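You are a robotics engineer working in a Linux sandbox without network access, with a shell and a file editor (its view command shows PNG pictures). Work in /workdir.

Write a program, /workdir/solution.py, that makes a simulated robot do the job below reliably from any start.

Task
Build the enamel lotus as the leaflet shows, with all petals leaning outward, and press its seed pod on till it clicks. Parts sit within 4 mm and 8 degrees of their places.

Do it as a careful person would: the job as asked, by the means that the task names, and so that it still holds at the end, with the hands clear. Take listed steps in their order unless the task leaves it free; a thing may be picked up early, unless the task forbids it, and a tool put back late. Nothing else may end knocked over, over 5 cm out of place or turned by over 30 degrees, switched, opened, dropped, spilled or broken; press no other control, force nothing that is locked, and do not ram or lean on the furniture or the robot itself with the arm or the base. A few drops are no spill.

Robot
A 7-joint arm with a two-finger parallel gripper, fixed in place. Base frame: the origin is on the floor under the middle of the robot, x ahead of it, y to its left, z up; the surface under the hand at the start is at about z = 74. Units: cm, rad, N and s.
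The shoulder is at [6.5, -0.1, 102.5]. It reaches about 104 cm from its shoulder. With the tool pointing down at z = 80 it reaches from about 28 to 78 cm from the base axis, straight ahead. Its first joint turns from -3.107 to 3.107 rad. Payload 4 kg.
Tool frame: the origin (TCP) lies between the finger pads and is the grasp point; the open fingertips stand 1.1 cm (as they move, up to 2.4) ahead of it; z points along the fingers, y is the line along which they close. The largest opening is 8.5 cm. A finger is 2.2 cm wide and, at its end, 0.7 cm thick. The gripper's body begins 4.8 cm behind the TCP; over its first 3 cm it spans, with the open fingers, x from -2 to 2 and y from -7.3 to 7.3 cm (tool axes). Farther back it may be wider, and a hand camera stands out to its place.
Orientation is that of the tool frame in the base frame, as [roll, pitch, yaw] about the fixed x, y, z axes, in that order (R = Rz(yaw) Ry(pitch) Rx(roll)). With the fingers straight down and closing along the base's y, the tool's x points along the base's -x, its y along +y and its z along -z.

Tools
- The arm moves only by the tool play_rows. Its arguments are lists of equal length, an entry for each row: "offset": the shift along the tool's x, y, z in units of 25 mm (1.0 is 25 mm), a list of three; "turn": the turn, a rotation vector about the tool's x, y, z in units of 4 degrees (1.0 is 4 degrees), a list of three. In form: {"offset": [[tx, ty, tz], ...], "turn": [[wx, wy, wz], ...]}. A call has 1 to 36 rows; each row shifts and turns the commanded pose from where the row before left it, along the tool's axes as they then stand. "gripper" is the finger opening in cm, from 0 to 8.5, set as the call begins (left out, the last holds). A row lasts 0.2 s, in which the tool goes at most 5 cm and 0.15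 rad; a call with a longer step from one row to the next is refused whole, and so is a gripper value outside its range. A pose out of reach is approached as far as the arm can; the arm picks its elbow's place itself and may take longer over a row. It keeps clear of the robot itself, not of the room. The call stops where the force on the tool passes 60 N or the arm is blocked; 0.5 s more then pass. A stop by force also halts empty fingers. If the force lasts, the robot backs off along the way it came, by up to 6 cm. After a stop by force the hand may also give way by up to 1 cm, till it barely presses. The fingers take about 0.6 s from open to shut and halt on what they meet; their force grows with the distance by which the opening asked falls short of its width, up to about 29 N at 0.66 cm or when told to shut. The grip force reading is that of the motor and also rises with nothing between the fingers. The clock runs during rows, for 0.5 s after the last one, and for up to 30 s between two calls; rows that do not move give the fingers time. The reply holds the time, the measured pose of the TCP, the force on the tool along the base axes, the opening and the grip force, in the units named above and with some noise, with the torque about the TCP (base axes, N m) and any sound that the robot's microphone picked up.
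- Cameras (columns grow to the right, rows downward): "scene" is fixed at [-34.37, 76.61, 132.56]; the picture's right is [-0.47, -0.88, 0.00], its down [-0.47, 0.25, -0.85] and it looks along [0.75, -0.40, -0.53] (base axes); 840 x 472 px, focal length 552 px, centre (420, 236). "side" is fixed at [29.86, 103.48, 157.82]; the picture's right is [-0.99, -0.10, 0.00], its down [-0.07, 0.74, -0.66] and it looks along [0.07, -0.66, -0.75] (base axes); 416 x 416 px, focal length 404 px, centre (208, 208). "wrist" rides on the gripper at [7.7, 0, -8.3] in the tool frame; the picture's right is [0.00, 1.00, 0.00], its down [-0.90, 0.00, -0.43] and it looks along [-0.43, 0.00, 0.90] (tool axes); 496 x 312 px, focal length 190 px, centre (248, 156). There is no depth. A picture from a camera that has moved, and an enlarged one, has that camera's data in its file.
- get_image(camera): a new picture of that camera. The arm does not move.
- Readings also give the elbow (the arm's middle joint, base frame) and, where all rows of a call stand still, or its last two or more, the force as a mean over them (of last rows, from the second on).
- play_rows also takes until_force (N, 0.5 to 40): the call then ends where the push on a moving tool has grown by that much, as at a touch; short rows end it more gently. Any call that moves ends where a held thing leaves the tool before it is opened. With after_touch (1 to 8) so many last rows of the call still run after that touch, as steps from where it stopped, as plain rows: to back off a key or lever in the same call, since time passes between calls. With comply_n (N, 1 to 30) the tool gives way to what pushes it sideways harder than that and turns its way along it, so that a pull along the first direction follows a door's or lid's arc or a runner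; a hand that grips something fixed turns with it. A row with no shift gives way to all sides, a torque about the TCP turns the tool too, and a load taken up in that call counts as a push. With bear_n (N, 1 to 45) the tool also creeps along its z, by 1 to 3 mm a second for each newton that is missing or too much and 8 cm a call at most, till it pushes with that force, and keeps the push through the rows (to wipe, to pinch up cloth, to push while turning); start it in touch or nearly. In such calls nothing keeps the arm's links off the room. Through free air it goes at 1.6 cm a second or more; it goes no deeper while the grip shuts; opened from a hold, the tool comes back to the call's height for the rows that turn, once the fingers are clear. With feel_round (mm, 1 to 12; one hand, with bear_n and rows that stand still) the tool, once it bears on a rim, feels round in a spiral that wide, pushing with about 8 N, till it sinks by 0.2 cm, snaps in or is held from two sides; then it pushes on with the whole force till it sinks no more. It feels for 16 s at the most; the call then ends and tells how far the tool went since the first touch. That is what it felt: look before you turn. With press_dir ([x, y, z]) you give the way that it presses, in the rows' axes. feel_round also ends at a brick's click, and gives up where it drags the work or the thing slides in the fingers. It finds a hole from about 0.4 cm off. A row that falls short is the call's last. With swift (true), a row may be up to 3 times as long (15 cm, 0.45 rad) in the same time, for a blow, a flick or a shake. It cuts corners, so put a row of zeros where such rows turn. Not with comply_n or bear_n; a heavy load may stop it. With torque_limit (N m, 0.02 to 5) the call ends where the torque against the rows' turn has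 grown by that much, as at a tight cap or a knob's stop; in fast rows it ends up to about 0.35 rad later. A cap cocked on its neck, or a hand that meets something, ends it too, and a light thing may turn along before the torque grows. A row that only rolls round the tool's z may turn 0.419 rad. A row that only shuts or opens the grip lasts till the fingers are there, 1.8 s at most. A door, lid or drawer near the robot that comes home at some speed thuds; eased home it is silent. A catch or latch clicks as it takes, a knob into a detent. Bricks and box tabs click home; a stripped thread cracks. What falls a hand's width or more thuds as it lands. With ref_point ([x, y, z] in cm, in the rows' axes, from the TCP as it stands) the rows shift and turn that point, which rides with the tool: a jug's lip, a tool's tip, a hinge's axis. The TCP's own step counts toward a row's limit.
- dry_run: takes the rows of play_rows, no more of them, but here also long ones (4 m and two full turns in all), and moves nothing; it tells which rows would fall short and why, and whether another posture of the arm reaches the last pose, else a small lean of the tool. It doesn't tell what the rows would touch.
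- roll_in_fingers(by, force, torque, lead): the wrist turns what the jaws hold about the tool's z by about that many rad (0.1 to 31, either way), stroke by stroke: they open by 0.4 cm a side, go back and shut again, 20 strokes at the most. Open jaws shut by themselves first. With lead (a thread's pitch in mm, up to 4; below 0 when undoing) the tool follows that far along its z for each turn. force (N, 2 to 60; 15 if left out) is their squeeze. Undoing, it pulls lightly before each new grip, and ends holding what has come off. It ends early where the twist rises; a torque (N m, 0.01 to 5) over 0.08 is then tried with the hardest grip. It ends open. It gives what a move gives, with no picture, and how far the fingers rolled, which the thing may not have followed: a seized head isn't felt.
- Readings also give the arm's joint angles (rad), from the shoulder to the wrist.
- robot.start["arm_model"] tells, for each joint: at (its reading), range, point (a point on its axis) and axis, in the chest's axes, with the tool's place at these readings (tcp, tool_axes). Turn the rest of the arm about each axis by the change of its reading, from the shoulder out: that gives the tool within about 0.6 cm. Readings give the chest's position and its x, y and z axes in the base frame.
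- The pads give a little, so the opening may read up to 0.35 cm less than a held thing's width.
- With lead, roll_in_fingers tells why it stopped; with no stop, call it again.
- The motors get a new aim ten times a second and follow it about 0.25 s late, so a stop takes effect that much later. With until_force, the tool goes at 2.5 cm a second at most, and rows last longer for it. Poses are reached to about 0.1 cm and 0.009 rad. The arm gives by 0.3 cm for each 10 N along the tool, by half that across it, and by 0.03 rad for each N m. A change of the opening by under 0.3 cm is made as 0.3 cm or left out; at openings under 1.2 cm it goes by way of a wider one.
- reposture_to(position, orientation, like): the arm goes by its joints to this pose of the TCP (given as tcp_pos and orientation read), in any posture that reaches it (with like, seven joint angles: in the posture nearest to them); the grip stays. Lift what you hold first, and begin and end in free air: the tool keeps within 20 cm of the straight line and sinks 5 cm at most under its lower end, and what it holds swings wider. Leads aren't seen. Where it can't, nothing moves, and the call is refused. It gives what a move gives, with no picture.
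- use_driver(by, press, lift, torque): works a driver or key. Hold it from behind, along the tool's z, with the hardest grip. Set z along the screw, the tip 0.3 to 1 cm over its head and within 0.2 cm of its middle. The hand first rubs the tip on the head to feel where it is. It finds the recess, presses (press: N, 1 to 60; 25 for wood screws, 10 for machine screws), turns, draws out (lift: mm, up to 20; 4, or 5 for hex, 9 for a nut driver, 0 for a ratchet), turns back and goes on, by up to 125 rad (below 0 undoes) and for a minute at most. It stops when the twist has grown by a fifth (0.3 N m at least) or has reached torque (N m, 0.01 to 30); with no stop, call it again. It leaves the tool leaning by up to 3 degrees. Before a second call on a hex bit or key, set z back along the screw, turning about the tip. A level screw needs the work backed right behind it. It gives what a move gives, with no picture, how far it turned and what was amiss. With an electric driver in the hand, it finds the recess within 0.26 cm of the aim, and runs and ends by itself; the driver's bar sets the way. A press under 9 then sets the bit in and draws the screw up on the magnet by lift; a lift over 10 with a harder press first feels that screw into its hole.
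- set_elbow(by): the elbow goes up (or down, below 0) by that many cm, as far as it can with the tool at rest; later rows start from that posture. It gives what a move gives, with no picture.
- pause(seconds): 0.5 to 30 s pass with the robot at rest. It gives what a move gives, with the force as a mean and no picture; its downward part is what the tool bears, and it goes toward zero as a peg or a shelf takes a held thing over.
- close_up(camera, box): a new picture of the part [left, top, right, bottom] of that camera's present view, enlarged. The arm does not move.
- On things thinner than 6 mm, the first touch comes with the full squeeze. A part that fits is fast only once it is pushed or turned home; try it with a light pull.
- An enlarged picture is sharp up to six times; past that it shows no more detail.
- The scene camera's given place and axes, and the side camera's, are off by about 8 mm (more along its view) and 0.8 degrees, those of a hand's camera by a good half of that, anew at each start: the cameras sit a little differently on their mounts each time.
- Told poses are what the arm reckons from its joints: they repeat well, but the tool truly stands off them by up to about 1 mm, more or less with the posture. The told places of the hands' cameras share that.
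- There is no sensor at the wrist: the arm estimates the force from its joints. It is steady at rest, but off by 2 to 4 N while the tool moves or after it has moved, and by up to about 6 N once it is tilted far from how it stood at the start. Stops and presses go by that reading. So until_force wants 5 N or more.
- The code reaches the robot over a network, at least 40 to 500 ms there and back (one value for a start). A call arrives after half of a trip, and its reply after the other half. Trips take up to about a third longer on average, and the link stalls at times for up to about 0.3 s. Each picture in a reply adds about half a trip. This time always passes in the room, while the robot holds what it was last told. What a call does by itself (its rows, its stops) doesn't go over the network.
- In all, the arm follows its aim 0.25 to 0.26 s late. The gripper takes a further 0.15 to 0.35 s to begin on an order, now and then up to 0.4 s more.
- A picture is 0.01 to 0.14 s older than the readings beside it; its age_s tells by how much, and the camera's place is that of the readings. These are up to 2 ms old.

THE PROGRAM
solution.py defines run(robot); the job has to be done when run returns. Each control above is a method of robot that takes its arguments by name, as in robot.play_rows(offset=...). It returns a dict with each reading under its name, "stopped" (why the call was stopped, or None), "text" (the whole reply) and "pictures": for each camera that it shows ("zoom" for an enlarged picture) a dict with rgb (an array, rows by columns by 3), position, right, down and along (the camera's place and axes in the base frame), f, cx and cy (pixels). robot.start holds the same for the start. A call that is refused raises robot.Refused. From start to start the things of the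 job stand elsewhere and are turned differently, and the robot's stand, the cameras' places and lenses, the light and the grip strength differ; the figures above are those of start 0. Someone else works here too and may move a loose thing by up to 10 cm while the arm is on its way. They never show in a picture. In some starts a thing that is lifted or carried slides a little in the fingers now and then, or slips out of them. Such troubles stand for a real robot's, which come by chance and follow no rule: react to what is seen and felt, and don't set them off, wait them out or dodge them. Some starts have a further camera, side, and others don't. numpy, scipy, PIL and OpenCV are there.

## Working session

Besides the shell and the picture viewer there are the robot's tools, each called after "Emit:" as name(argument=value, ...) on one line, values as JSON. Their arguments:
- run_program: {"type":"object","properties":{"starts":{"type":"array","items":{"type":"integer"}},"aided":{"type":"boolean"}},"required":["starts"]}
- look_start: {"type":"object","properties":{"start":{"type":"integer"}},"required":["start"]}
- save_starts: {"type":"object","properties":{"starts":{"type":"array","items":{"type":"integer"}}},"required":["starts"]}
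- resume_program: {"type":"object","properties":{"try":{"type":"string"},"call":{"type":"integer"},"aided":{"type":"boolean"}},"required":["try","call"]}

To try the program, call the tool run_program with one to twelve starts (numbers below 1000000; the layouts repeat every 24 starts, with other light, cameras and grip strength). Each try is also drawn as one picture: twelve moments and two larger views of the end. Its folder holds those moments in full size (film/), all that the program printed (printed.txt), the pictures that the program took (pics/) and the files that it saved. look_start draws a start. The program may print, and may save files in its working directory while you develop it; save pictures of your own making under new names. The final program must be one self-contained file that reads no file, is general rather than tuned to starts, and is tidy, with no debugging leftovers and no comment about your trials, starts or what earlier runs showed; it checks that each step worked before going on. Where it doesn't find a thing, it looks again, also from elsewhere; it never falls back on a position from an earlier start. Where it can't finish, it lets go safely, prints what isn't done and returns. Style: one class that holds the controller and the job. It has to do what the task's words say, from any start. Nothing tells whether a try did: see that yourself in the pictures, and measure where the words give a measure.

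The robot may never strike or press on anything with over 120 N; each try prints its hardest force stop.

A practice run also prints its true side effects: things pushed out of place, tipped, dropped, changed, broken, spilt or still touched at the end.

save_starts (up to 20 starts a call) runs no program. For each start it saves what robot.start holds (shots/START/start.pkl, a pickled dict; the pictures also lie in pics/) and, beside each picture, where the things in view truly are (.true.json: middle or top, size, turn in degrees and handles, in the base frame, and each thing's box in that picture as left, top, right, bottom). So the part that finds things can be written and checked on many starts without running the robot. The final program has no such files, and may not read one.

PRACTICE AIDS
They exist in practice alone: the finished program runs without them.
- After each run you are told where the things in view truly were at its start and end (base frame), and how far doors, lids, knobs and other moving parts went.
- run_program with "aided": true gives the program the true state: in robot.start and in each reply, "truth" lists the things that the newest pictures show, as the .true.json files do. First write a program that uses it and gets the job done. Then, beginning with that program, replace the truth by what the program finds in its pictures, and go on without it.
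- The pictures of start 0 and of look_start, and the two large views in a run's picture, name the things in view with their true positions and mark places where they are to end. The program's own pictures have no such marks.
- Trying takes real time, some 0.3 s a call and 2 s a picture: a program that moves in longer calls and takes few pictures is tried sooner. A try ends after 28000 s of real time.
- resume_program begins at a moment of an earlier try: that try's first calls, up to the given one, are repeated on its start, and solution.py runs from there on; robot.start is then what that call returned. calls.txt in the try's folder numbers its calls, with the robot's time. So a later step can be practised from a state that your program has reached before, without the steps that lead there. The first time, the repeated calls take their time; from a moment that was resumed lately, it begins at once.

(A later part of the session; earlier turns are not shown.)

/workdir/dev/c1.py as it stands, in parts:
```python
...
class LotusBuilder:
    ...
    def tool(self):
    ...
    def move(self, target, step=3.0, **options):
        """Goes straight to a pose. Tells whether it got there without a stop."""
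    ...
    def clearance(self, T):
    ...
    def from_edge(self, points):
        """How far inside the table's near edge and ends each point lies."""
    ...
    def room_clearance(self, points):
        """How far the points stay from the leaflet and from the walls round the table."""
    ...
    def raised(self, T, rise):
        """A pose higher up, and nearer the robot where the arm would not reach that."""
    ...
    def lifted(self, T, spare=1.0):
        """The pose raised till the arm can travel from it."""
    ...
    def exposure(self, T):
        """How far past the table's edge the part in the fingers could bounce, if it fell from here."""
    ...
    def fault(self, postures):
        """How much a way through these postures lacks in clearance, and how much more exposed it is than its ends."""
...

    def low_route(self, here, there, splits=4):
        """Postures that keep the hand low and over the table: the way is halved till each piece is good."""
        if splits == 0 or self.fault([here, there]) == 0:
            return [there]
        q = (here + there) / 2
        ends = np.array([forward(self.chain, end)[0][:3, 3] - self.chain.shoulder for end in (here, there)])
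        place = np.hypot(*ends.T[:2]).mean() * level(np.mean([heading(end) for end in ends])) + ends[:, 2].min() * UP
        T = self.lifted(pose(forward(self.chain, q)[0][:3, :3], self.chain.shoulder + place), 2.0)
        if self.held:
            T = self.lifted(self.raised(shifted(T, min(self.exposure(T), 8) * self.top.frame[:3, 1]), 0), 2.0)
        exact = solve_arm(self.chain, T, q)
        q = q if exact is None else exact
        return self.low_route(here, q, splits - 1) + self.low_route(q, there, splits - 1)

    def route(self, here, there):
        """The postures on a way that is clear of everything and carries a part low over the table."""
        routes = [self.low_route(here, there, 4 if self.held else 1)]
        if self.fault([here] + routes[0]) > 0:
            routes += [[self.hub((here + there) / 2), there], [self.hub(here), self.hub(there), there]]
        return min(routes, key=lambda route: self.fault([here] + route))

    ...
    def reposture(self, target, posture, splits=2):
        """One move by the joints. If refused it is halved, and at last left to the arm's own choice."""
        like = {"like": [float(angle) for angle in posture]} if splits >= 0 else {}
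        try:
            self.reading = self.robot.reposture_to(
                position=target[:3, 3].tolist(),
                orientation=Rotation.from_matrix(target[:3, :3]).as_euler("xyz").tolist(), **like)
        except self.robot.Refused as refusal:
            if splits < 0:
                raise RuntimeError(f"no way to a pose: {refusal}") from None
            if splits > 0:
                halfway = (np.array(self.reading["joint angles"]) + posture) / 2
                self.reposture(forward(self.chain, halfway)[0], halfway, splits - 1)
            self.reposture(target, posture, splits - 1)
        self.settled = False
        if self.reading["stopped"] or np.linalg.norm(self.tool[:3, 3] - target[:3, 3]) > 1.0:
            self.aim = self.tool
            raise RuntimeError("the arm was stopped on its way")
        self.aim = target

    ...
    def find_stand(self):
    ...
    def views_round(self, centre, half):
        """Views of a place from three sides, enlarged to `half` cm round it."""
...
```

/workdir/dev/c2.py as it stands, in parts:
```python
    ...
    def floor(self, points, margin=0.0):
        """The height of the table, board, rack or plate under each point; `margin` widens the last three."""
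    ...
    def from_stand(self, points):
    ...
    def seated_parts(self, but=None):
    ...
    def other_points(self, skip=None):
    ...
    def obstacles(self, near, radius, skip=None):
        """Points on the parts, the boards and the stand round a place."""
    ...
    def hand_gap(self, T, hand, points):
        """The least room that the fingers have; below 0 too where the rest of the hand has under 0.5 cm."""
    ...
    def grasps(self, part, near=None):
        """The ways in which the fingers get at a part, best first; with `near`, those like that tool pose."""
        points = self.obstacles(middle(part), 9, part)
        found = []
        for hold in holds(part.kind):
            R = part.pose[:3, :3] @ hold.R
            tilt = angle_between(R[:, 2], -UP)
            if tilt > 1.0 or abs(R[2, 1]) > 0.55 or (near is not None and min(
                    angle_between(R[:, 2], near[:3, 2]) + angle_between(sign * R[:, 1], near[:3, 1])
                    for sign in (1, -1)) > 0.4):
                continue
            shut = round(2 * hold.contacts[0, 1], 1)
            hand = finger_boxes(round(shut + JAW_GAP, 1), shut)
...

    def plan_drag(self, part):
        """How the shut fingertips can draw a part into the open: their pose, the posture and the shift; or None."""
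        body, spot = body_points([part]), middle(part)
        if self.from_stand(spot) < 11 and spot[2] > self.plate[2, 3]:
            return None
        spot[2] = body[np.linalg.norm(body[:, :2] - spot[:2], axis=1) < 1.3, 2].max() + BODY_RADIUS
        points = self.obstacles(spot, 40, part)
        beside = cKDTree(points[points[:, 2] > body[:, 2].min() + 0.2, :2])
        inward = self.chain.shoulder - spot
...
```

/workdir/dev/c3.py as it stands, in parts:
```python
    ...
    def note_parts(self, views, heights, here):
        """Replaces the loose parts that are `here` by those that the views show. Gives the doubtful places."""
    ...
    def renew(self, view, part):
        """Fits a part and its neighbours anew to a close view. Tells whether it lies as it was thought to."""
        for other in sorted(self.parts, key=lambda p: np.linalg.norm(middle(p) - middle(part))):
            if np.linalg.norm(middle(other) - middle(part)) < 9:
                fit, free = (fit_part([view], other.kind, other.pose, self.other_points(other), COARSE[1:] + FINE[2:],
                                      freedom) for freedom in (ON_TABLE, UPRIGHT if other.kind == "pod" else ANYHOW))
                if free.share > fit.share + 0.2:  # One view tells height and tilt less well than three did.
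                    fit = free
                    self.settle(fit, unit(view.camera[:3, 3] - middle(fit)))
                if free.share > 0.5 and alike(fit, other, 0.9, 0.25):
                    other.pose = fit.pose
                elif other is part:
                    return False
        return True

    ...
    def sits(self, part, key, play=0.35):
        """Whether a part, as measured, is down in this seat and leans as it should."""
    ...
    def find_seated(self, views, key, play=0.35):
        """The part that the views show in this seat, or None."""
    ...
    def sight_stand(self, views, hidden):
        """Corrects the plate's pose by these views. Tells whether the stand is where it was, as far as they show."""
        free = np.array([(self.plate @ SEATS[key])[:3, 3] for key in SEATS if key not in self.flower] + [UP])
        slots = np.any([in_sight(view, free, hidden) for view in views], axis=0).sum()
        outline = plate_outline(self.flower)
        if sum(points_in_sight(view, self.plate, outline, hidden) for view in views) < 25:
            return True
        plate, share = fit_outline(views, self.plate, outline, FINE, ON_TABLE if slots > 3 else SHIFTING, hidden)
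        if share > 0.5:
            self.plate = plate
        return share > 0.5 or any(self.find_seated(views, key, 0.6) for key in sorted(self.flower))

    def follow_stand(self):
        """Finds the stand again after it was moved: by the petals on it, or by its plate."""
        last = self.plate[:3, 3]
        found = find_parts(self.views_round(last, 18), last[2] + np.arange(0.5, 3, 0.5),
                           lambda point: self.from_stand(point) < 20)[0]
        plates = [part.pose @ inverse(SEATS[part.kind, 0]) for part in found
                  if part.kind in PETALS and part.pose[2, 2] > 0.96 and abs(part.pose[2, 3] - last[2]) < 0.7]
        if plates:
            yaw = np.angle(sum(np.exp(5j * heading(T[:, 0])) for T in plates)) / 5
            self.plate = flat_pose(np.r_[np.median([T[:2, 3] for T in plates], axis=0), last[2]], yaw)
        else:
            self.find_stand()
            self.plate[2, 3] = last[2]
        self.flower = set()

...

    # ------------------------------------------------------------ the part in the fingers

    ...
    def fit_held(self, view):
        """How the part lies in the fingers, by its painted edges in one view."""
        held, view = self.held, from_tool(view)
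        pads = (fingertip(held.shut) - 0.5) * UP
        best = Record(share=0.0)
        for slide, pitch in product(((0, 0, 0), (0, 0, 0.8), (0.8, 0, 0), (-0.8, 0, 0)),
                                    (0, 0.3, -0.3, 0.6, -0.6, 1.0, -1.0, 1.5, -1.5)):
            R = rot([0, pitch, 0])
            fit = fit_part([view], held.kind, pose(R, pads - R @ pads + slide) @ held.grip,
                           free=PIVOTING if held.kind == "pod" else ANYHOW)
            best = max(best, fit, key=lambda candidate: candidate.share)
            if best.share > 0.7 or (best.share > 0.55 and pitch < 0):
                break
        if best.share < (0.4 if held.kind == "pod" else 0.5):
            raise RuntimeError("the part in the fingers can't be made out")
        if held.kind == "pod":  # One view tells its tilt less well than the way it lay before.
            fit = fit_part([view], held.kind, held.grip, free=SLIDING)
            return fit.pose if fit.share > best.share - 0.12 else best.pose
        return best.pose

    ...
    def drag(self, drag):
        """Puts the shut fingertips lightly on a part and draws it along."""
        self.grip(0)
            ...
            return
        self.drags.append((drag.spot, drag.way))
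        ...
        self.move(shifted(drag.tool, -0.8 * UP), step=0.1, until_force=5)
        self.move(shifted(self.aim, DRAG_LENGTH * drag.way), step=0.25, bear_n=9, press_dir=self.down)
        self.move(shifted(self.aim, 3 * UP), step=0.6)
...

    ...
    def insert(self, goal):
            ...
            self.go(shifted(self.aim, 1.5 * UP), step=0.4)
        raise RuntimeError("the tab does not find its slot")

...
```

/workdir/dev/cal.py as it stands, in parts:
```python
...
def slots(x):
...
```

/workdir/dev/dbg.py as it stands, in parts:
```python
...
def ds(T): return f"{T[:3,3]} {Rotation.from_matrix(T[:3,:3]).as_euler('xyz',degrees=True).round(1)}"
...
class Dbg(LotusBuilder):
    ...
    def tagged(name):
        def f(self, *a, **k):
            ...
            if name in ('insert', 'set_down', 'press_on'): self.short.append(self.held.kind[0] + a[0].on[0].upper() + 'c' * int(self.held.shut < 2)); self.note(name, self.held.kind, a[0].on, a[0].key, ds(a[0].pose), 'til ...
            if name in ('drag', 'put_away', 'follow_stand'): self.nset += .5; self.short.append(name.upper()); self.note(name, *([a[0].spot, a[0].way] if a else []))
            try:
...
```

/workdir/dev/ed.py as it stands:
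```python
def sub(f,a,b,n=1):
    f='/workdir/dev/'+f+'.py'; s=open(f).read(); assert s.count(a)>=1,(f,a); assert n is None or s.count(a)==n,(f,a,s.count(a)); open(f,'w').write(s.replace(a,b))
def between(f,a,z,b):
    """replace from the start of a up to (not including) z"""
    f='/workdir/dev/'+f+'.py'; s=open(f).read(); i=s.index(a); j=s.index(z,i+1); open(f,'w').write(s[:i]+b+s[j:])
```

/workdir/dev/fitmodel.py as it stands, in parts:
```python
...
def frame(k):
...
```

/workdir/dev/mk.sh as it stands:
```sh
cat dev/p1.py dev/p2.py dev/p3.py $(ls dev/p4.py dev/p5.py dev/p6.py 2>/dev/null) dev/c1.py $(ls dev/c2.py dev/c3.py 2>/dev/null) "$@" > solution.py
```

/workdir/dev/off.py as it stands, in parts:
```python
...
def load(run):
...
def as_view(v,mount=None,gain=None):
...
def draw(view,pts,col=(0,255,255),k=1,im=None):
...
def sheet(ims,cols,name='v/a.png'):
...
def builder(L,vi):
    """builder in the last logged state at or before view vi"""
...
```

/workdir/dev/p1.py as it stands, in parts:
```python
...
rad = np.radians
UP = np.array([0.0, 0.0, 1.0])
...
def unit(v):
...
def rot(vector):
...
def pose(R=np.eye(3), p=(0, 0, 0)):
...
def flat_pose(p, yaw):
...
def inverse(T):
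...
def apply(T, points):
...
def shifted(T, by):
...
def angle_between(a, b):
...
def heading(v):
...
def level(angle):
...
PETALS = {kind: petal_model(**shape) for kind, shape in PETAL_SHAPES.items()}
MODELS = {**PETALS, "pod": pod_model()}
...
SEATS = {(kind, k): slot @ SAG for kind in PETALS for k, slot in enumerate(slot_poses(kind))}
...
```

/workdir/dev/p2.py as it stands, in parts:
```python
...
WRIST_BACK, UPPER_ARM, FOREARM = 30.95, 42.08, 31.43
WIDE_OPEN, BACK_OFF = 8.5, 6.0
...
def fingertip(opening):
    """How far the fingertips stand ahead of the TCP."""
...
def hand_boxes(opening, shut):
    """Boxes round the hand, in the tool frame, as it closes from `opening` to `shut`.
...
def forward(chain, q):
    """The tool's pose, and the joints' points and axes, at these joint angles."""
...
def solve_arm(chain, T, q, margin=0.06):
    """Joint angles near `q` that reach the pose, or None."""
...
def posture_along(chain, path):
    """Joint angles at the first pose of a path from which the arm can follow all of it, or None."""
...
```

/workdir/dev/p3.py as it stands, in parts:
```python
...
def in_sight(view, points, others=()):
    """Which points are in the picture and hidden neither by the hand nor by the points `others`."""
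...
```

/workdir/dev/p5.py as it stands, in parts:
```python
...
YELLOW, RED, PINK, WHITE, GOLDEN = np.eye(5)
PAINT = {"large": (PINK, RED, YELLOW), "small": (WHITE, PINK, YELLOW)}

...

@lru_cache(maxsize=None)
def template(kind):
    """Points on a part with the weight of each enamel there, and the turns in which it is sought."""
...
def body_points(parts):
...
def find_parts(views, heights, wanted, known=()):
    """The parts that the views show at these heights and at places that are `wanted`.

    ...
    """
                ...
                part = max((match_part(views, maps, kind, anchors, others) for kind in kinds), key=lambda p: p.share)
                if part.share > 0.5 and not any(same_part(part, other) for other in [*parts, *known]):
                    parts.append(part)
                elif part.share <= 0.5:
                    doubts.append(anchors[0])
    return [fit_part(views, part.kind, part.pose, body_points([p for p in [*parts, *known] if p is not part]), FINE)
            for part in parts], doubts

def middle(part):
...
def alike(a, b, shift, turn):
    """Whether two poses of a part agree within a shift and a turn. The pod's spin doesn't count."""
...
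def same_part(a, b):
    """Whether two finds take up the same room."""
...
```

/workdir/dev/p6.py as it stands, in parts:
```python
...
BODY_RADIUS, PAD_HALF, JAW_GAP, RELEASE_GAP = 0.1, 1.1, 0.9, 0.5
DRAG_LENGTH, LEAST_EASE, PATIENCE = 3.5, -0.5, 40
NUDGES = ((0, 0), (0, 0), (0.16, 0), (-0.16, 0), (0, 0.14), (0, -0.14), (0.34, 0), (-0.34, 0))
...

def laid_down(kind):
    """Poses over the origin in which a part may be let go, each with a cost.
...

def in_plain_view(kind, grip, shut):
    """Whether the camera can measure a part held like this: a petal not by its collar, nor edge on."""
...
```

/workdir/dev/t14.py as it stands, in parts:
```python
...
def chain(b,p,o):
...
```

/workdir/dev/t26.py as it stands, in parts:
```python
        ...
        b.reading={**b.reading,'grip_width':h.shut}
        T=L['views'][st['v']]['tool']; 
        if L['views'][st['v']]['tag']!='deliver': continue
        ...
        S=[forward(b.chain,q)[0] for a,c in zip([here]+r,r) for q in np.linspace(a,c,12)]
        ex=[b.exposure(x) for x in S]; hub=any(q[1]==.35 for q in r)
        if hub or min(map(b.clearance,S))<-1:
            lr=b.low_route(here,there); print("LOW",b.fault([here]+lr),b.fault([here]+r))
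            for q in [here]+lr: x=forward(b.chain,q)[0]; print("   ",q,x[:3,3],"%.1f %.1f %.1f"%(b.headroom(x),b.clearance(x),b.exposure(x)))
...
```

```bash
cd /workdir; export OMP_NUM_THREADS=1; sed -i "s|T=L\['views'\]\[st\['v'\]\]\['tool'\]; |T=as_view(L['views'][st['v']]).tool|" dev/t26.py; time python3 dev/t26.py '025_start32' '025_start3[1679]' '022_start*' | cut -c1-200
```

```text
022_start1 lS3/0/1 lS4/0/-0 lS3/4/0 lR5/0/-0 lS4/4/1 lS3/9/0 sS4/1/0 sR4/0/-0 sS2/7/1 sR3/0/-0 sS4/0/0 sR3/0/-1 sS3/2/-1 sR2/9/-0 sS3/2/-1 pE4/0/1 pS3/1/1
022_start10 lS3/0/0 lS2/3/1 lS2/2/-0 lS2/1/1 lR1/7/1 lS3/9/1 lS3/6/1 sS3/1/0 sS4/0/-0 sR7/2/-0 sR4/0/-0 sS3/1/-0 sT1/0/1 sT1/0/1 sR4/0/-0 sS3/7/-0 sR3/0/0 sR4/0/0 sS3/7/-0 pT4/1/0 pT1/0/0 pE4/0/-0 pS2
022_start11 lS1/2/0 lS2/0/-0 lS3/0/0 lS2/0/-0 lS1/6/-0 sS3/0/1 sR5/0/0 sR4/0/0 sR7/1/-0 sS3/2/-0 sR3/0/-0 sS3/0/-0 sR4/0/0 sS3/0/-0 sR5/2/1 sS2/1/0 pE6/0/-1 pS3/0/0
022_start12 lS3/0/-0 lS2/4/-0 lS2/5/1 lS2/4/-0 lS2/5/-1 lS2/10/-0 sS3/1/1 sS2/6/-0 sT3/3/-0 sR2/3/0 sR5/2/-0 sS2/1/1 sR4/1/1 sR4/0/-0 sS2/1/1 sR2/1/-0 sS3/7/-1 sR3/1/0 sS2/7/-0 sR4/2/-0 sS2/7/-0 pT2/0
022_start13 lS3/0/1 lS4/0/0 lS2/1/1 lS4/1/1 lR2/0/-0 lS2/7/0 sR4/0/-1 sS3/0/-0 sR3/0/0 sS2/5/-0 sR3/0/-0 sS3/1/0 sR3/0/-0 sR5/6/0 sS3/4/-0 sR4/0/1 sR4/0/0 sS2/4/1 pE6/0/-0 pS3/0/1
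022_start14 lS1/2/0 lS2/2/-0 lS3/11/1 lS2/11/-0 lR5/0/-0 lS2/16/-0 sT3/0/0 sS3/8/-0 sT2/0/-0 sS3/8/-0 sR3/8/-0 sS3/8/1 sT3/0/0 sR5/1/-0 sS2/13/1 sT2/0/-0 sT2/0/-0 sR4/0/-0 sS3/5/1 sR4/2/1 sS3/5/1 sS1/
022_start2 lS2/1/0 lS3/0/-0 lS3/8/1 lS3/8/1 lS4/14/1 sT1/0/1 sS4/6/1 sR5/3/1 sS3/6/-0 sR5/0/0 sS2/11/1 sT1/0/1 sR5/0/0 sS3/3/1 sR5/0/0 sS2/11/1 pT2/0/0 pE3/0/0 pS3/5/1
LOW 0 0
    [ 1.51  0.71  0.    1.4  -0.04  1.07  2.53] [ 8.21 53.07 86.99] 1.0 1.0 1.1
    [ 1.04  0.64 -0.    1.5  -0.02  1.02  2.58] [31.12 44.34 88.06] 2.0 2.0 0.0
    [ 0.81  0.53  0.    1.37 -0.01  1.25  2.6 ] [40.74 37.08 97.57] 2.0 2.0 0.0
    [0.58 0.49 0.   1.48 0.   1.18 2.62] [46.79 26.81 96.59] 1.0 1.0 2.0
022_start3 lS3/1/0 lS3/3/0 lS2/0/1 lS3/11/-0 lS3/0/1 lR4/0/0 lS3/11/-1 sS4/1/-0 sT4/0/0 sS3/7/-0 sR4/1/1 sS3/1/1 sT1/0/1 sR3/1/0 sR3/1/0 sS3/9/1 sT3/0/0 sT1/0/1 sR4/1/0 sS3/2/-1 pE3/0/-1 pS3/3/1
022_start4 lS1/0/1 lS3/4/-0 lS4/0/0 lS3/1/1 lR2/0/1 lS3/7/-0 sR4/0/-0 sS3/1/0 sT4/0/0 sR3/0/1 sS4/4/1 sT3/0/1 sR3/0/1 sS4/5/0 sR3/0/1 sS4/5/0 sR3/0/1 sS3/0/-0 pE5/0/0 pS2/0/-1
022_start5 lS3/10/1 lS2/18/1 lS3/8/1 lS2/17/-0 lS3/4/1 sS3/13/1 sR5/0/1 sS3/9/1 sR3/0/-0 sS3/14/1 sR3/0/-0 sS3/14/1 sR3/4/-0 sS2/14/1 pE2/0/-0 pS2/10/-0
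022_start6 lS2/0/-0 lS3/0/1 lS4/0/1 lS3/7/0 lR2/0/0 lS3/5/-0 sS3/0/0 sR3/2/1 sS4/3/1 sR4/2/0 sS4/2/1 sR3/2/0 sS4/2/1 sR4/2/-0 sS4/5/1 pE2/0/-0 pS3/0/-1
LOW 26.588559448887388 26.588559448887388
    [-0.19  0.65  0.    2.19 -1.61  0.75 -0.47] [51.89 12.6  84.73] 1.0 1.0 0.0
    [-0.07  0.83  0.05  1.46 -0.97  1.43 -0.9 ] [55.13 19.92 93.51] 2.0 2.0 1.1
    [ 0.28  1.05  0.04  0.63 -0.43  1.94 -1.49] [54.89 25.03 94.96] 2.0 2.0 0.0
    [ 0.63  1.01  0.02  0.77  0.13  1.87 -1.85] [50.08 26.65 91.75] -3.0 -3.0 0.0
    [ 0.83  1.01  0.05  0.65  0.41  1.98 -1.95] [50.67 29.69 97.71] 2.0 2.0 3.1
    [ 0.99  0.97  0.01  0.92  0.7   1.79 -2.2 ] [50.13 32.09 96.91] 1.0 1.0 0.9
022_start9 lS2/0/-0 lS3/0/1 lS3/0/0 lR4/0/-0 lS3/4/-0 lS3/4/-0 sS2/0/0 sS5/3/-3 sR6/0/-0 sS4/3/1 sR3/0/-0 sS3/0/0 sR3/0/-0 sS3/0/-0 sT1/0/1 sR3/0/-0 sS2/0/1 pT4/2/1 pE1/1/1 pS3/0/1
025_start31 lS3/0/-0 lS4/3/1 lS2/6/-0 lS3/3/0 lR2/1/-0 lS3/9/0 sS4/3/1 sS3/3/-0 sR2/0/-0 sS2/6/-0 sT1/1/-0 sR4/0/-1 sS4/0/1 sR3/1/0 sS3/7/-0 pT1/0/1 pE1/0/0 pS3/1/1
LOW 61.50944585420646 55.3004532928474
    [-0.52  0.88  0.    1.18 -0.07  1.36 -1.26] [ 51.99 -24.04  84.74] 1.0 1.0 0.0
    [-1.19  0.98 -0.3   1.34 -0.58  1.23  0.65] [ 49.37 -30.81  85.39] 2.0 -6.3 0.0
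    [-1.27  1.   -0.34  1.41 -0.65  1.18  0.91] [ 48.97 -31.63  85.51] 2.0 -6.7 0.0
    [-1.35  1.01 -0.38  1.47 -0.72  1.12  1.17] [ 48.55 -32.44  85.65] 2.0 -6.4 0.0
    [-1.51  1.03 -0.47  1.62 -0.87  0.99  1.68] [ 47.68 -34.06  86.22] 2.0 -4.3 0.0
    [-1.75  1.13 -0.67  1.86 -1.2   0.68  2.71] [ 45.75 -37.32  85.22] 1.0 1.0 0.0
025_start32 lS2/9/-0 lS1/3/0 lS2/17/1 lS3/7/1 lT3/5/-0 lS2/16/-0 sS2/13/0 sR3/0/0 sS2/13/1 sR6/0/-0 sR6/0/-0 sS2/12/1 sR6/0/-0 sS2/8/1 sR6/0/-0 sR3/0/-0 sR4/0/0 sS2/15/1 pE2H/39/-2 pS3/9/1
LOW 0 0
    [ 1.46  0.86  0.    1.11 -0.03  1.22  2.69] [11.38 59.14 87.02] 1.0 1.0 0.0
    [ 1.02  0.75 -0.    1.25 -0.02  1.16  2.34] [35.01 48.58 89.13] 2.0 2.0 0.0
    [ 0.8   0.64  0.    1.18 -0.01  1.33  2.16] [44.1  39.92 97.61] 2.0 2.0 0.0
    [ 0.58  0.6   0.    1.28 -0.    1.26  1.99] [50.84 29.69 96.63] 1.0 1.0 1.3
025_start36 lS1/0/1 lS4/0/-0 lS3/3/0 lS2/3/0 lR1/3/1 lS2/9/1 sS3/0/1 sS3/6/0 sT3/2/0 sR5/1/-0 sS3/0/1 sR2/1/-0 sS3/5/1 sR5/0/1 sS3/1/-1 pT4/0/-0 pE1/0/-0 pS3/0/0
025_start37 lS1/0/1 lS1/0/-0 lS3/0/1 lS4/1/1 lR2/0/-0 lS2/7/0 sR3/0/0 sS2/0/1 sR4/0/-1 sS2/4/1 sR4/0/0 sR4/0/1 sS3/1/0 sR4/0/0 sR7/0/0 sR4/0/1 sS3/1/0 sR7/0/0 sR4/0/0 sS3/4/-0 pE7/0/1 pS3/0/1
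025_start39 lS2/2/1 lS3/9/1 lS4/14/1 lS2/16/1 lS2/5/0 sS4/8/1 sS3/10/1 sR4/0/0 sS2/14/1 sR3/0/-0 sS2/14/1 sR4/0/0 sS2/14/1 pE4/0/0 pS3/8/1
333 mean [ 3.04  0.26  3.14  0.36  2.77  0.63 94.88  0.    0.09] 
max [  7.     1.    38.9    9.13  17.72  14.55 103.93   1.     0.29] 
min [ 1.   -3.04  0.    0.    0.    0.   86.17  0.    0.01]
real	1m16.309s
user	1m13.073s
sys	0m2.423s
```

```bash
cd /workdir; cat > /tmp/e.py <<'E'
exec(open('dev/ed.py').read())
between('c1','    def low_route(self','    def route(self','''    def halfway(self, here, there):
        """A posture between two others, on an arc round the arm's foot, with the hand low and over the table."""
        q = (here + there) / 2
        R = forward(self.chain, q)[0][:3, :3]
        ends = np.array([forward(self.chain, end)[0][:3, 3] - self.chain.shoulder for end in (here, there)])
        place = np.hypot(*ends.T[:2]).mean() * level(np.mean([heading(end) for end in ends])) + ends[:, 2].min() * UP
        choices = []
        for righted, inward in product((0, 0.3, 0.6), (0, 4, 8) if self.held else (0,)):
            T = pose(rot(righted * np.cross(R[:, 2], -UP)) @ R, self.chain.shoulder + place)
            T = self.lifted(self.raised(shifted(T, inward * self.top.frame[:3, 1]) if inward else T, 0), 2.0)
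            choices.append((10 * max(0, 1 - self.clearance(T)) + self.exposure(T) + 0.2 * inward + 4 * righted, T))
        solved = (solve_arm(self.chain, T, q) for _, T in sorted(choices, key=lambda choice: choice[0]))
        return next((exact for exact in solved if exact is not None), q)

    def low_route(self, here, there, splits):
        """Postures on a low way, which is halved till each piece is good."""
        if splits == 0 or self.fault([here, there]) == 0:
            return [there]
        q = self.halfway(here, there)
        return self.low_route(here, q, splits - 1) + self.low_route(q, there, splits - 1)

''')
sub('c1','''                halfway = (np.array(self.reading["joint angles"]) + posture) / 2
                self.reposture(forward(self.chain, halfway)[0], halfway, splits - 1)''','''                between = (np.array(self.reading["joint angles"]) + posture) / 2
                self.reposture(forward(self.chain, between)[0], between, splits - 1)''')
E
python3 /tmp/e.py; export OMP_NUM_THREADS=1; sed -i 's/lr=b.low_route(here,there)/lr=b.low_route(here,there,4)/; s/hub=any(q\[1\]==.35 for q in r)/hub=any(q[1]==.35 and q[3]==1.45 for q in r)/' dev/t26.py;  time python3 dev/t26.py '025_start*' '022_start*' | cut -c1-150 | grep -v "^02"
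```

```text
LOW 0 0
    [ 1.46  0.86  0.    1.11 -0.03  1.22  2.69] [11.38 59.14 87.02] 1.0 1.0 0.0
    [ 1.02  0.75 -0.    1.25 -0.02  1.16  2.34] [35.01 48.58 89.13] 2.0 2.0 0.0
    [ 0.8   0.64  0.    1.18 -0.01  1.33  2.16] [44.1  39.92 97.61] 2.0 2.0 0.0
    [ 0.58  0.6   0.    1.28 -0.    1.26  1.99] [50.84 29.69 96.63] 1.0 1.0 1.3
469 mean [ 2.96  0.26  3.47  0.49  3.23  0.74 94.9   0.    0.1 ] 
max [ 7.    1.   17.72  9.13 17.72  8.52 97.99  0.    0.34] 
min [ 1.   -1.07  0.    0.    0.    0.   86.17  0.    0.  ]
real	1m49.813s
user	1m45.825s
sys	0m2.566s
```

```bash
cd /workdir; cat > /tmp/e.py <<'E'
exec(open('dev/ed.py').read())
between('c3','    def follow_stand(self):','    # ------------------------------------------------------------ the part in the fingers','''    def centre_plate(self, parts):
        """Shifts and turns the plate's pose under those of these parts that stand in its slots."""
        petals = [part for part in parts if in_slot(part, self.plate[2, 3])]
        if len(petals) > 2:
            self.plate = plate_under(petals, self.plate)

    def follow_stand(self):
        """Finds the stand again after it was moved: by the petals on it, or by its plate."""
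        last = self.plate[:3, 3]
        found = find_parts(self.views_round(last, 18), last[2] + np.arange(0.5, 3, 0.5),
                           lambda point: self.from_stand(point) < 20)[0]
        petals = [part for part in found if in_slot(part, last[2])]
        if petals:
            guess = petals[0].pose @ inverse(SEATS[petals[0].kind, 0])
            self.plate = plate_under(petals, flat_pose(np.r_[guess[:2, 3], last[2]], heading(guess[:, 0])))
        else:
            self.find_stand()
            self.plate[2, 3] = last[2]
        self.flower = set()

    def inspect_flower(self):
        """Looks at the stand from three sides, and notes what sits in its place and what lies loose on it."""
        views = self.views_round(self.plate[:3, 3] + 2 * UP, 10)
        if not self.sight_stand(views, self.other_points()):
            self.follow_stand()
            views = self.views_round(self.plate[:3, 3] + 2 * UP, 10)
        seats = [key for key in SEATS if key[0] in PETALS or self.clicked]
        for _ in range(2):
            seated = {key: part for key in seats if (part := self.find_seated(views, key))}
            self.flower = set(seated)
            self.note_parts(views, self.plate[2, 3] + np.arange(0.3, 8, 0.6),
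                            lambda point: self.from_stand(point) < 11 and point[2] > self.plate[2, 3])
            self.centre_plate([*seated.values(), *self.parts])
            self.flower |= {key for key in seats for part in self.parts if self.sits(part, key)}
            self.parts = [part for part in self.parts if not any(self.sits(part, key) for key in seats)]
        self.sight_stand(views, self.other_points())
        self.flower_in_doubt = False

''')
sub('c3','''        raise RuntimeError("the tab does not find its slot")''','''        self.flower_in_doubt |= goal.on == "stand"
        raise RuntimeError("the tab does not find its slot")''')
open('dev/p5.py','a').write('''

def in_slot(part, height):
    """Whether a part is a petal that stands upright with its collar at this height."""
    return part.kind in PETALS and part.pose[2, 2] > 0.96 and abs(part.pose[2, 3] - height) < 0.5


def plate_under(petals, guess):
    """The plate's pose near `guess` that puts its seats under these petals; those far from any count little."""
    def marks(kind, T):
        return apply(T, [0 * UP, MODELS[kind].middle])[:, :2].ravel()

    def misses(x):
        plate = guess @ flat_pose((*x[:2], 0), x[2])
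        return np.concatenate([min((marks(kind, plate @ seat) - marks(kind, petal.pose)
                                    for (kind, _), seat in SEATS.items() if kind == petal.kind), key=np.linalg.norm)
                               for petal in petals])

    x = least_squares(misses, np.zeros(3), loss="soft_l1", f_scale=0.08).x
    return guess @ flat_pose((*x[:2], 0), x[2])
''')
E
python3 /tmp/e.py; cat > dev/t27.py <<'E'
# offline: replay inspections, also with the plate disturbed
exec(open('dev/off.py').read())
rng=np.random.default_rng(0); amp=float(sys.argv[1])
for run in sorted(sum((glob.glob('runs/'+a) for a in sys.argv[2:]),[])):
    L=load(run); o=[]
    for n,st in enumerate(L['states']):
        if st['name']!='inspect_flower' or st['v']+2>=len(L['views']): continue
        b=builder(L,st['v']); 
        for k in ('parts','flower','plate'): setattr(b,k,pickle.loads(pickle.dumps(st[k])))
        b.clicked=('pod',0) in b.flower; V=[as_view(v) for v in L['views'][st['v']:st['v']+3]]
        b.views_round=lambda *a: V; fs=[]
        def fnd(): raise RuntimeError
        b.find_stand=fnd
        f0=b.follow_stand; b.follow_stand=lambda: (fs.append(1),f0())
        old=b.plate; n0=len(b.flower); p0=len(b.parts); t0=time.time()
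        b.plate=old@flat_pose(amp*level(rng.uniform(0,6.3)),amp*rng.uniform(-.15,.15))
        try: b.inspect_flower()
        except RuntimeError: o.append('FIND'); continue
        d=inverse(old)@b.plate
        o.append('%d>%d%s/%+d %s %.1f %.0fs |'%(n0,len(b.flower),'F'*len(fs),len(b.parts)-p0,d[:2,3],(np.degrees(heading(d[:,0]))+36)%72-36,time.time()-t0))
        if len(o)>3: break
    print(run[5:],' '.join(o),flush=True); del L
E
export OMP_NUM_THREADS=1; (python3 dev/t27.py 0 '025_start*' > /tmp/a0.txt 2>&1 &  python3 dev/t27.py 1.0 '025_start*' > /tmp/a1.txt 2>&1; wait); cat /tmp/a0.txt /tmp/a1.txt
```

```text
Still running in the background as job /tmp/bash_jobs.1000/8a75ba7f62af (pid 7644).
```

```bash
cd /workdir; cat > /tmp/e.py <<'E'
exec(open('dev/ed.py').read())
s=open('dev/c2.py').read(); i=s.index('    def plan_drag(self, part):')
open('dev/c2.py','w').write(s[:i]+'''    def strain(self, part):
        """How far beyond easy reach the wrist lies for a grasp of a part, with the hand leaning along it."""
        along = unit(part.pose[:3, 2] * [1, 1, 0] if part.kind == "pod" else np.cross(part.pose[:3, 1], UP))
        wrists = [middle(part) + WRIST_BACK * (np.cos(tilt) * UP + np.sin(tilt) * along) for tilt in (-0.6, 0, 0.6)]
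        return max(0, np.linalg.norm(wrists - self.chain.shoulder, axis=1).min() - 66)

    def plan_drag(self, part):
        """How the shut fingertips can draw and turn a part into the open, and into reach; or None."""
        body, spot = body_points([part]), middle(part)
        if self.from_stand(spot) < 11 and spot[2] > self.plate[2, 3]:
            return None
        spot[2] = body[np.linalg.norm(body[:, :2] - spot[:2], axis=1) < 1.3, 2].max() + BODY_RADIUS
        points = self.obstacles(spot, 40, part)
        beside = cKDTree(points[points[:, 2] > body[:, 2].min() + 0.2, :2])
        inward = self.chain.shoulder - spot
        far = np.clip(np.linalg.norm(inward[:2]) - 60, -10, 15) / 7
        inward = heading(inward)

        def motion(way, turn, share=1.0):
            return flat_pose(spot + share * DRAG_LENGTH * way, share * turn) @ pose(p=-spot)

        def worth(way, turn):
            steps = [apply(motion(way, turn, share), body) for share in (0.2, 0.5, 1.0)]
            room = sum(min(beside.query(step[:, :2])[0].min(), 2.5) for step in steps)
            blocked = sum(np.mean(self.floor(step) > step[:, 2] + 0.1) for step in steps)
            cramped = max(0, 12 - self.room_clearance(steps[-1])) + max(0, 8 - self.from_edge(steps[-1]).min())
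            tried = sum(max(0, way @ old) ** 4 for place, old in self.drags if np.linalg.norm(place - spot) < 1.5)
            strain = self.strain(Record(kind=part.kind, pose=motion(way, turn) @ part.pose))
            return (room - 30 * blocked - 0.5 * cramped - 3 * tried - strain - 1.5 * abs(turn)
                    + far * way @ level(inward))

        choices = product(map(level, rad(np.arange(0, 360, 15))), (0, DRAG_TURN, -DRAG_TURN))
        sides = (0, 0.8, -0.8, 1.6, -1.6)
        for (way, turn), tilt, side, spin in product(sorted(choices, key=lambda choice: -worth(*choice))[:3],
                                                     (0, 0.25, 0.5, 0.75), sides, sides):
            R = rot(tilt * level(inward + side + np.pi / 2)) @ rot([0, 0, inward + spin]) @ rot([0, np.pi, 0])
            T = pose(R, spot - fingertip(0.0) * R[:, 2])
            path = [self.raised(T, 12), shifted(T, BACK_OFF * UP), T, motion(way, turn) @ T]
            if min(self.hand_gap(step, hand_boxes(0.0, 0.0), points) for step in path) > -0.15:
                posture = posture_along(self.chain, path)
                if posture is not None:
                    return Record(part=part, spot=spot, tool=T, posture=posture, way=way, motion=motion(way, turn))
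        return None
''')
sub('c3','self.move(shifted(self.aim, DRAG_LENGTH * drag.way), step=0.25,','self.move(drag.motion @ self.aim, step=0.25,')
sub('p6','DRAG_LENGTH, LEAST_EASE, PATIENCE = 3.5, -0.5, 40','DRAG_LENGTH, DRAG_TURN, LEAST_EASE, PATIENCE = 3.5, 0.7, -0.5, 40')
between('p6','    found = []\n    for pitch, roll, drop, cost in ways','def in_plain_view','''    spins = rad(np.arange(0, 360, 30)) if kind == "pod" else [0.0]
    found = []
    for (pitch, roll, drop, cost), spin in product(ways + [(175, 0, 0.1, 2.2)] * (kind in PETALS), spins):
        R = rot([rad(roll), 0, 0]) @ rot([0, rest + rad(pitch), 0]) @ rot([0, 0, spin])
        lowest = (m.body @ R.T)[:, 2].min() - BODY_RADIUS * (kind != "pod")
        found.append((pose(R, -R @ m.middle * [1, 1, 0] + (drop - lowest) * UP), cost))
    return found


''')
sub('p6','def laid_down(kind):','@lru_cache(maxsize=None)\ndef laid_down(kind):')
sub('p5','''PAINT = {''','''# The least share of its outline by which a part counts as found. The pod's shows poorly on wood.
LEAST_SHARE = {"large": 0.5, "small": 0.5, "pod": 0.41}
PAINT = {''')
sub('p5','''                if part.share > 0.5 and not any(same_part(part, other) for other in [*parts, *known]):
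                    parts.append(part)
                elif part.share <= 0.5:
                    doubts.append(anchors[0])
''','''                if part.share < LEAST_SHARE[part.kind]:
                    doubts.append(anchors[0])
                elif not any(same_part(part, other) for other in [*parts, *known]):
                    parts.append(part)
''')
sub('c3','if free.share > 0.5 and alike(fit, other, 0.9, 0.25):','if free.share > LEAST_SHARE[other.kind] and alike(fit, other, 0.9, 0.25):')
sub('c3','if best.share < (0.4 if held.kind == "pod" else 0.5):','if best.share < LEAST_SHARE[held.kind]:')
sub('p5','"pod": 0.41','"pod": 0.4')
sub('dbg',"*([a[0].spot, a[0].way] if a else []))","*([a[0].spot, a[0].way, '%.0f' % np.degrees(heading(a[0].motion[:, 0])), 'tilt %d' % np.degrees(angle_between(a[0].tool[:3, 2], -UP)), ds(a[0].part.pose)] if a else []))")
E
python3 /tmp/e.py; cat /tmp/a0.txt /tmp/a1.txt; cat dev/t5.py
```

```text
025_start14 5>5/+1 [-0.04  0.  ] -0.0 23s | 5>5/-1 [-0.01 -0.  ] -0.1 34s | 5>5/+0 [ 0.01 -0.01] -0.0 26s | 10>10/+0 [-0.05  0.02] -0.1 34s |
025_start24 5>5/+0 [ 0.03 -0.01] -0.2 10s | 10>10/+0 [0.04 0.02] 0.2 8s | 11>11/+0 [0.04 0.66] 6.6 15s |
025_start31 5>5/+0 [ 0.03 -0.04] 0.5 4s | 10>10/+0 [0.12 0.01] 0.3 3s | 11>11/+0 [ 0.03 -0.02] -0.1 6s |
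025_start32 4>4/+0 [ 0.04 -0.1 ] -0.0 7s | 5>5/+1 [-0.02 -0.05] 0.0 9s | 9>9/+0 [0.01 0.03] -0.3 24s | 10>10/+0 [-0.01 -0.  ] -0.1 18s |
025_start35 5>5/+0 [-0.05 -0.05] -0.2 5s | 10>10/+0 [-0.02  0.01] -0.4 9s | 11>11/+0 [ 0.02 -0.02] 0.1 7s |
025_start36 5>5/+0 [-0.04  0.01] 0.1 5s | 10>10/+0 [-0.01  0.04] 0.0 14s | 11>11/+0 [ 0.01 -0.  ] 0.1 10s |
025_start37 5>5/+0 [-0.02  0.04] 0.2 17s | 10>10/+0 [0.01 0.03] -0.4 17s | 11>11/+0 [ 0.02 -0.02] 0.4 17s |
025_start39 5>5/+0 [ 0.08 -0.03] 0.0 11s | 10>10/+0 [-0.03  0.02] -0.0 5s | 11>11/+0 [-0.02  0.01] -0.0 5s |
025_start40 2>2/+0 [0.06 0.01] 0.1 4s | 2>2/+0 [-0.   -0.01] -0.1 3s | 2>2/+0 [-0.01  0.01] -0.0 3s |
025_start41 5>5/+0 [ 0.04 -0.13] -0.0 4s | 10>10/+0 [ 0.04 -0.04] 0.2 4s | 11>11/+0 [-0.01 -0.03] -0.2 5s |
025_start42 5>5/+0 [ 0.07 -0.04] -0.2 17s | 10>10/+0 [0.09 0.01] 0.1 7s | 11>11/+0 [0.08 0.01] 0.0 9s |
025_start43 5>5/+0 [-0.03  0.01] -0.3 9s | 10>10/+0 [-0.02 -0.01] 0.0 11s | 11>11/+0 [ 0.34 -0.12] -3.5 7s |
025_start14 5>5/+1 [-0.04  0.  ] -0.0 26s | 5>5/-1 [-0.01 -0.  ] -0.1 39s | 5>5/+0 [ 0.01 -0.01] -0.0 29s | 10>10/+0 [-0.05  0.02] -0.1 37s |
025_start24 5>5/+0 [ 0.03 -0.01] -0.2 17s | 10>10/+0 [0.04 0.02] 0.2 16s | 11>11F/+0 [0.04 0.66] 6.6 22s |
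025_start31 5>5/+0 [ 0.03 -0.04] 0.5 11s | 10>10F/+0 [0.12 0.01] 0.3 19s | 11>11F/+0 [ 0.03 -0.02] -0.1 27s |
025_start32 4>4/+0 [ 0.04 -0.1 ] -0.0 14s | 5>5/+1 [-0.02 -0.05] 0.0 14s | 9>9/+1 [0.01 0.03] -0.3 27s | 10>10/+0 [-0. -0.] -0.1 21s |
025_start35 5>5/+0 [-0.05 -0.05] -0.2 7s | 10>10F/+0 [-0.02  0.01] -0.4 21s | 11>11/+0 [ 0.02 -0.02] 0.1 11s |
025_start36 5>5/+0 [-0.04  0.01] 0.1 9s | 10>10/+0 [-0.01  0.04] 0.0 19s | 11>11/+0 [ 0.01 -0.  ] 0.1 15s |
025_start37 5>5/+0 [-0.02  0.04] 0.3 21s | 10>10/+0 [0.01 0.03] -0.4 23s | 11>11/+0 [ 0.02 -0.02] 0.3 21s |
025_start39 5>5/+0 [ 0.08 -0.03] 0.0 16s | 10>10/+0 [-0.03  0.01] -0.0 9s | 11>11/+0 [-0.02  0.01] -0.0 9s |
025_start40 2>2F/+0 [0.06 0.01] 0.1 7s | 2>1/+1 [-0.52  0.85] -6.0 6s | 2>2F/+0 [-0.01  0.01] -0.0 7s |
025_start41 5>5/+0 [ 0.04 -0.13] -0.0 9s | 10>10/+0 [ 0.04 -0.05] 0.2 9s | 11>11/+0 [-0.01 -0.03] -0.2 12s |
025_start42 5>5/+0 [ 0.07 -0.04] -0.2 17s | 10>10/+0 [0.09 0.01] 0.1 10s | 11>11/+0 [0.08 0.01] 0.0 14s |
exec(open('dev/off.py').read())
def rundir(n): return f'runs/015_start{n}' if n<10 else f'runs/016_start{n}'
ns=[int(a) for a in sys.argv[1:]] or range(20)
ims=[]; ALL={}
for n in ns:
    L=load(rundir(n)); tb=L['plate'][2,3]-7.8; out=[]; ALL[n]=[]
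    T=[t for t in truths(n) if 'board' not in t['name'] and ('petal' in t['name'] or 'pod' in t['name'])]
    for k in (0,1):
        V=[as_view(v) for v in L['views'] if v['tag']==f'zone{k}']; t0=time.time()
        wanted=lambda p: np.linalg.norm(p[:2]-L['plate'][:2,3])>8 and leaflet_distance(L['leaflet'],p[None])[0]>1 and np.linalg.norm(p[:2]-L['boards'][k][:2,3])<30
        P,D=find_parts(V,tb+np.arange(.3,6,.5),wanted); ALL[n]+=P
        o=[]
        for p in P:
            t=min(T,key=lambda t:np.linalg.norm(middle(p)-t['centre']))
            dt=np.degrees(angle_between(p.pose[:3,2],UP))-t['tilt']
            o.append('%s%.2f%s'%(p.kind[0],p.share,'' if abs(dt)<7 and p.kind in t['name'] else '!%d'%dt))
        out.append(' '.join(o)+' d%d %.0fs'%(len(D),time.time()-t0))
        if len(ns)<4: ims+=[draw(v,np.vstack([apply(p.pose,OUTLINES[p.kind](apply(inverse(p.pose),v.camera[:3,3]))[0][::3]) for p in P]+D),(255,0,0)) for v in V]
    print(n,' | '.join(out),'' if len(ALL[n])==11 else 'COUNT %d'%len(ALL[n]),flush=True)
if ims: sheet(ims,3)
else: pickle.dump(ALL,open('dev/parts.pkl','wb'))
```

```bash
cd /workdir; cat > /tmp/e.py <<'E'
exec(open('dev/ed.py').read())
sub('c3','return share > 0.5 or any(self.find_seated(views, key, 0.6) for key in sorted(self.flower))','return share > 0.5 or (len(self.flower) > 2 and any(self.find_seated(views, key, 0.6) for key in self.flower))')
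sub('t27',"        if len(o)>3: break","        o+=['%s %s %.2f'%(p.kind,ds(inverse(b.plate)@p.pose),getattr(p,'share',0)) for p in b.parts if b.from_stand(middle(p))<13]\n        if len(o)>8: break")
E
python3 /tmp/e.py; export OMP_NUM_THREADS=1; (python3 dev/t27.py 1.0 '025_start14' '025_start40' > /tmp/a0.txt 2>&1 &  python3 dev/t27.py 1.0 '025_start32' > /tmp/a1.txt 2>&1; python3 dev/t27.py 0 '025_start32' >> /tmp/a1.txt 2>&1; wait); cat /tmp/a0.txt /tmp/a1.txt
```

```text
025_start14 5>5/+1 [-0.04  0.  ] -0.0 20s | small [3.   9.17 6.36] [159.9  13.   26. ] 0.00 5>5/-1 [-0.01 -0.  ] -0.1 28s | 5>5/+0 [ 0.01 -0.01] -0.0 23s | 10>10/+0 [-0.05  0.02] -0.1 36s | 11>11/-1 [ 0.01 -0.01] -0.0 20s |
025_start40 2>2F/+0 [0.06 0.01] 0.1 7s | 2>2F/+0 [-0.   -0.01] -0.1 7s | 2>2F/+0 [-0.01  0.01] -0.0 7s |
025_start32 4>4/+0 [ 0.04 -0.1 ] -0.0 9s | 5>5/+1 [-0.02 -0.05] 0.0 13s | small [4.75 9.18 5.5 ] [-125.4   25.3  116.5] 0.36 9>9/+0 [0.01 0.03] -0.3 26s | 10>10/+0 [-0. -0.] -0.1 20s | 11>11/+1 [0.01 0.  ] -0.1 21s | small [4.22 9.58 6.39] [-133.3   14.7  132.1] 0.54
025_start32 4>4/+0 [ 0.04 -0.1 ] -0.0 8s | 5>5/+1 [-0.02 -0.05] 0.0 9s | small [4.75 9.18 5.5 ] [-125.4   25.3  116.5] 0.36 9>9/+0 [0.01 0.03] -0.3 20s | 10>10/+0 [-0.01 -0.  ] -0.1 12s | 11>11/+1 [0.01 0.  ] -0.1 13s | small [4.63 9.26 6.37] [-130.    14.8  127.3] 0.48
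```

```bash
cd /workdir; export OMP_NUM_THREADS=1; cat > dev/t28.py <<'E'
exec(open('dev/off.py').read())
ims=[]
for run,which in (('runs/025_start32',-1),('runs/025_start14',0)):
    L=load(run); st=[s for s in L['states'] if s['name']=='inspect_flower'][which]
    b=builder(L,st['v'])
    for k in ('parts','flower','plate'): setattr(b,k,pickle.loads(pickle.dumps(st[k])))
    b.clicked=('pod',0) in b.flower; V=[as_view(v) for v in L['views'][st['v']:st['v']+3]]; b.views_round=lambda *a: V
    b.inspect_flower(); P=[p for p in b.parts if b.from_stand(middle(p))<14]
    for p in P: print(p.kind,p.share,apply(inverse(b.plate),middle(p)),cKDTree(body_points(b.seated_parts())).query(body_points([p]))[0].min(),[in_sight(v,middle(p)[None])[0] for v in V])
    ims+=[draw(v,body_points(P),(255,0,0)) for v in V]
sheet(ims,3)
E
python3 dev/t28.py
```

```text
small 0.47761194029850745 [1.98 8.45 3.87] 0.05406840415339398 [np.True_, np.True_, np.False_]
small 0.0 [4.24 8.48 2.91] 0.12311142150049882 [np.True_, np.True_, np.True_]
```

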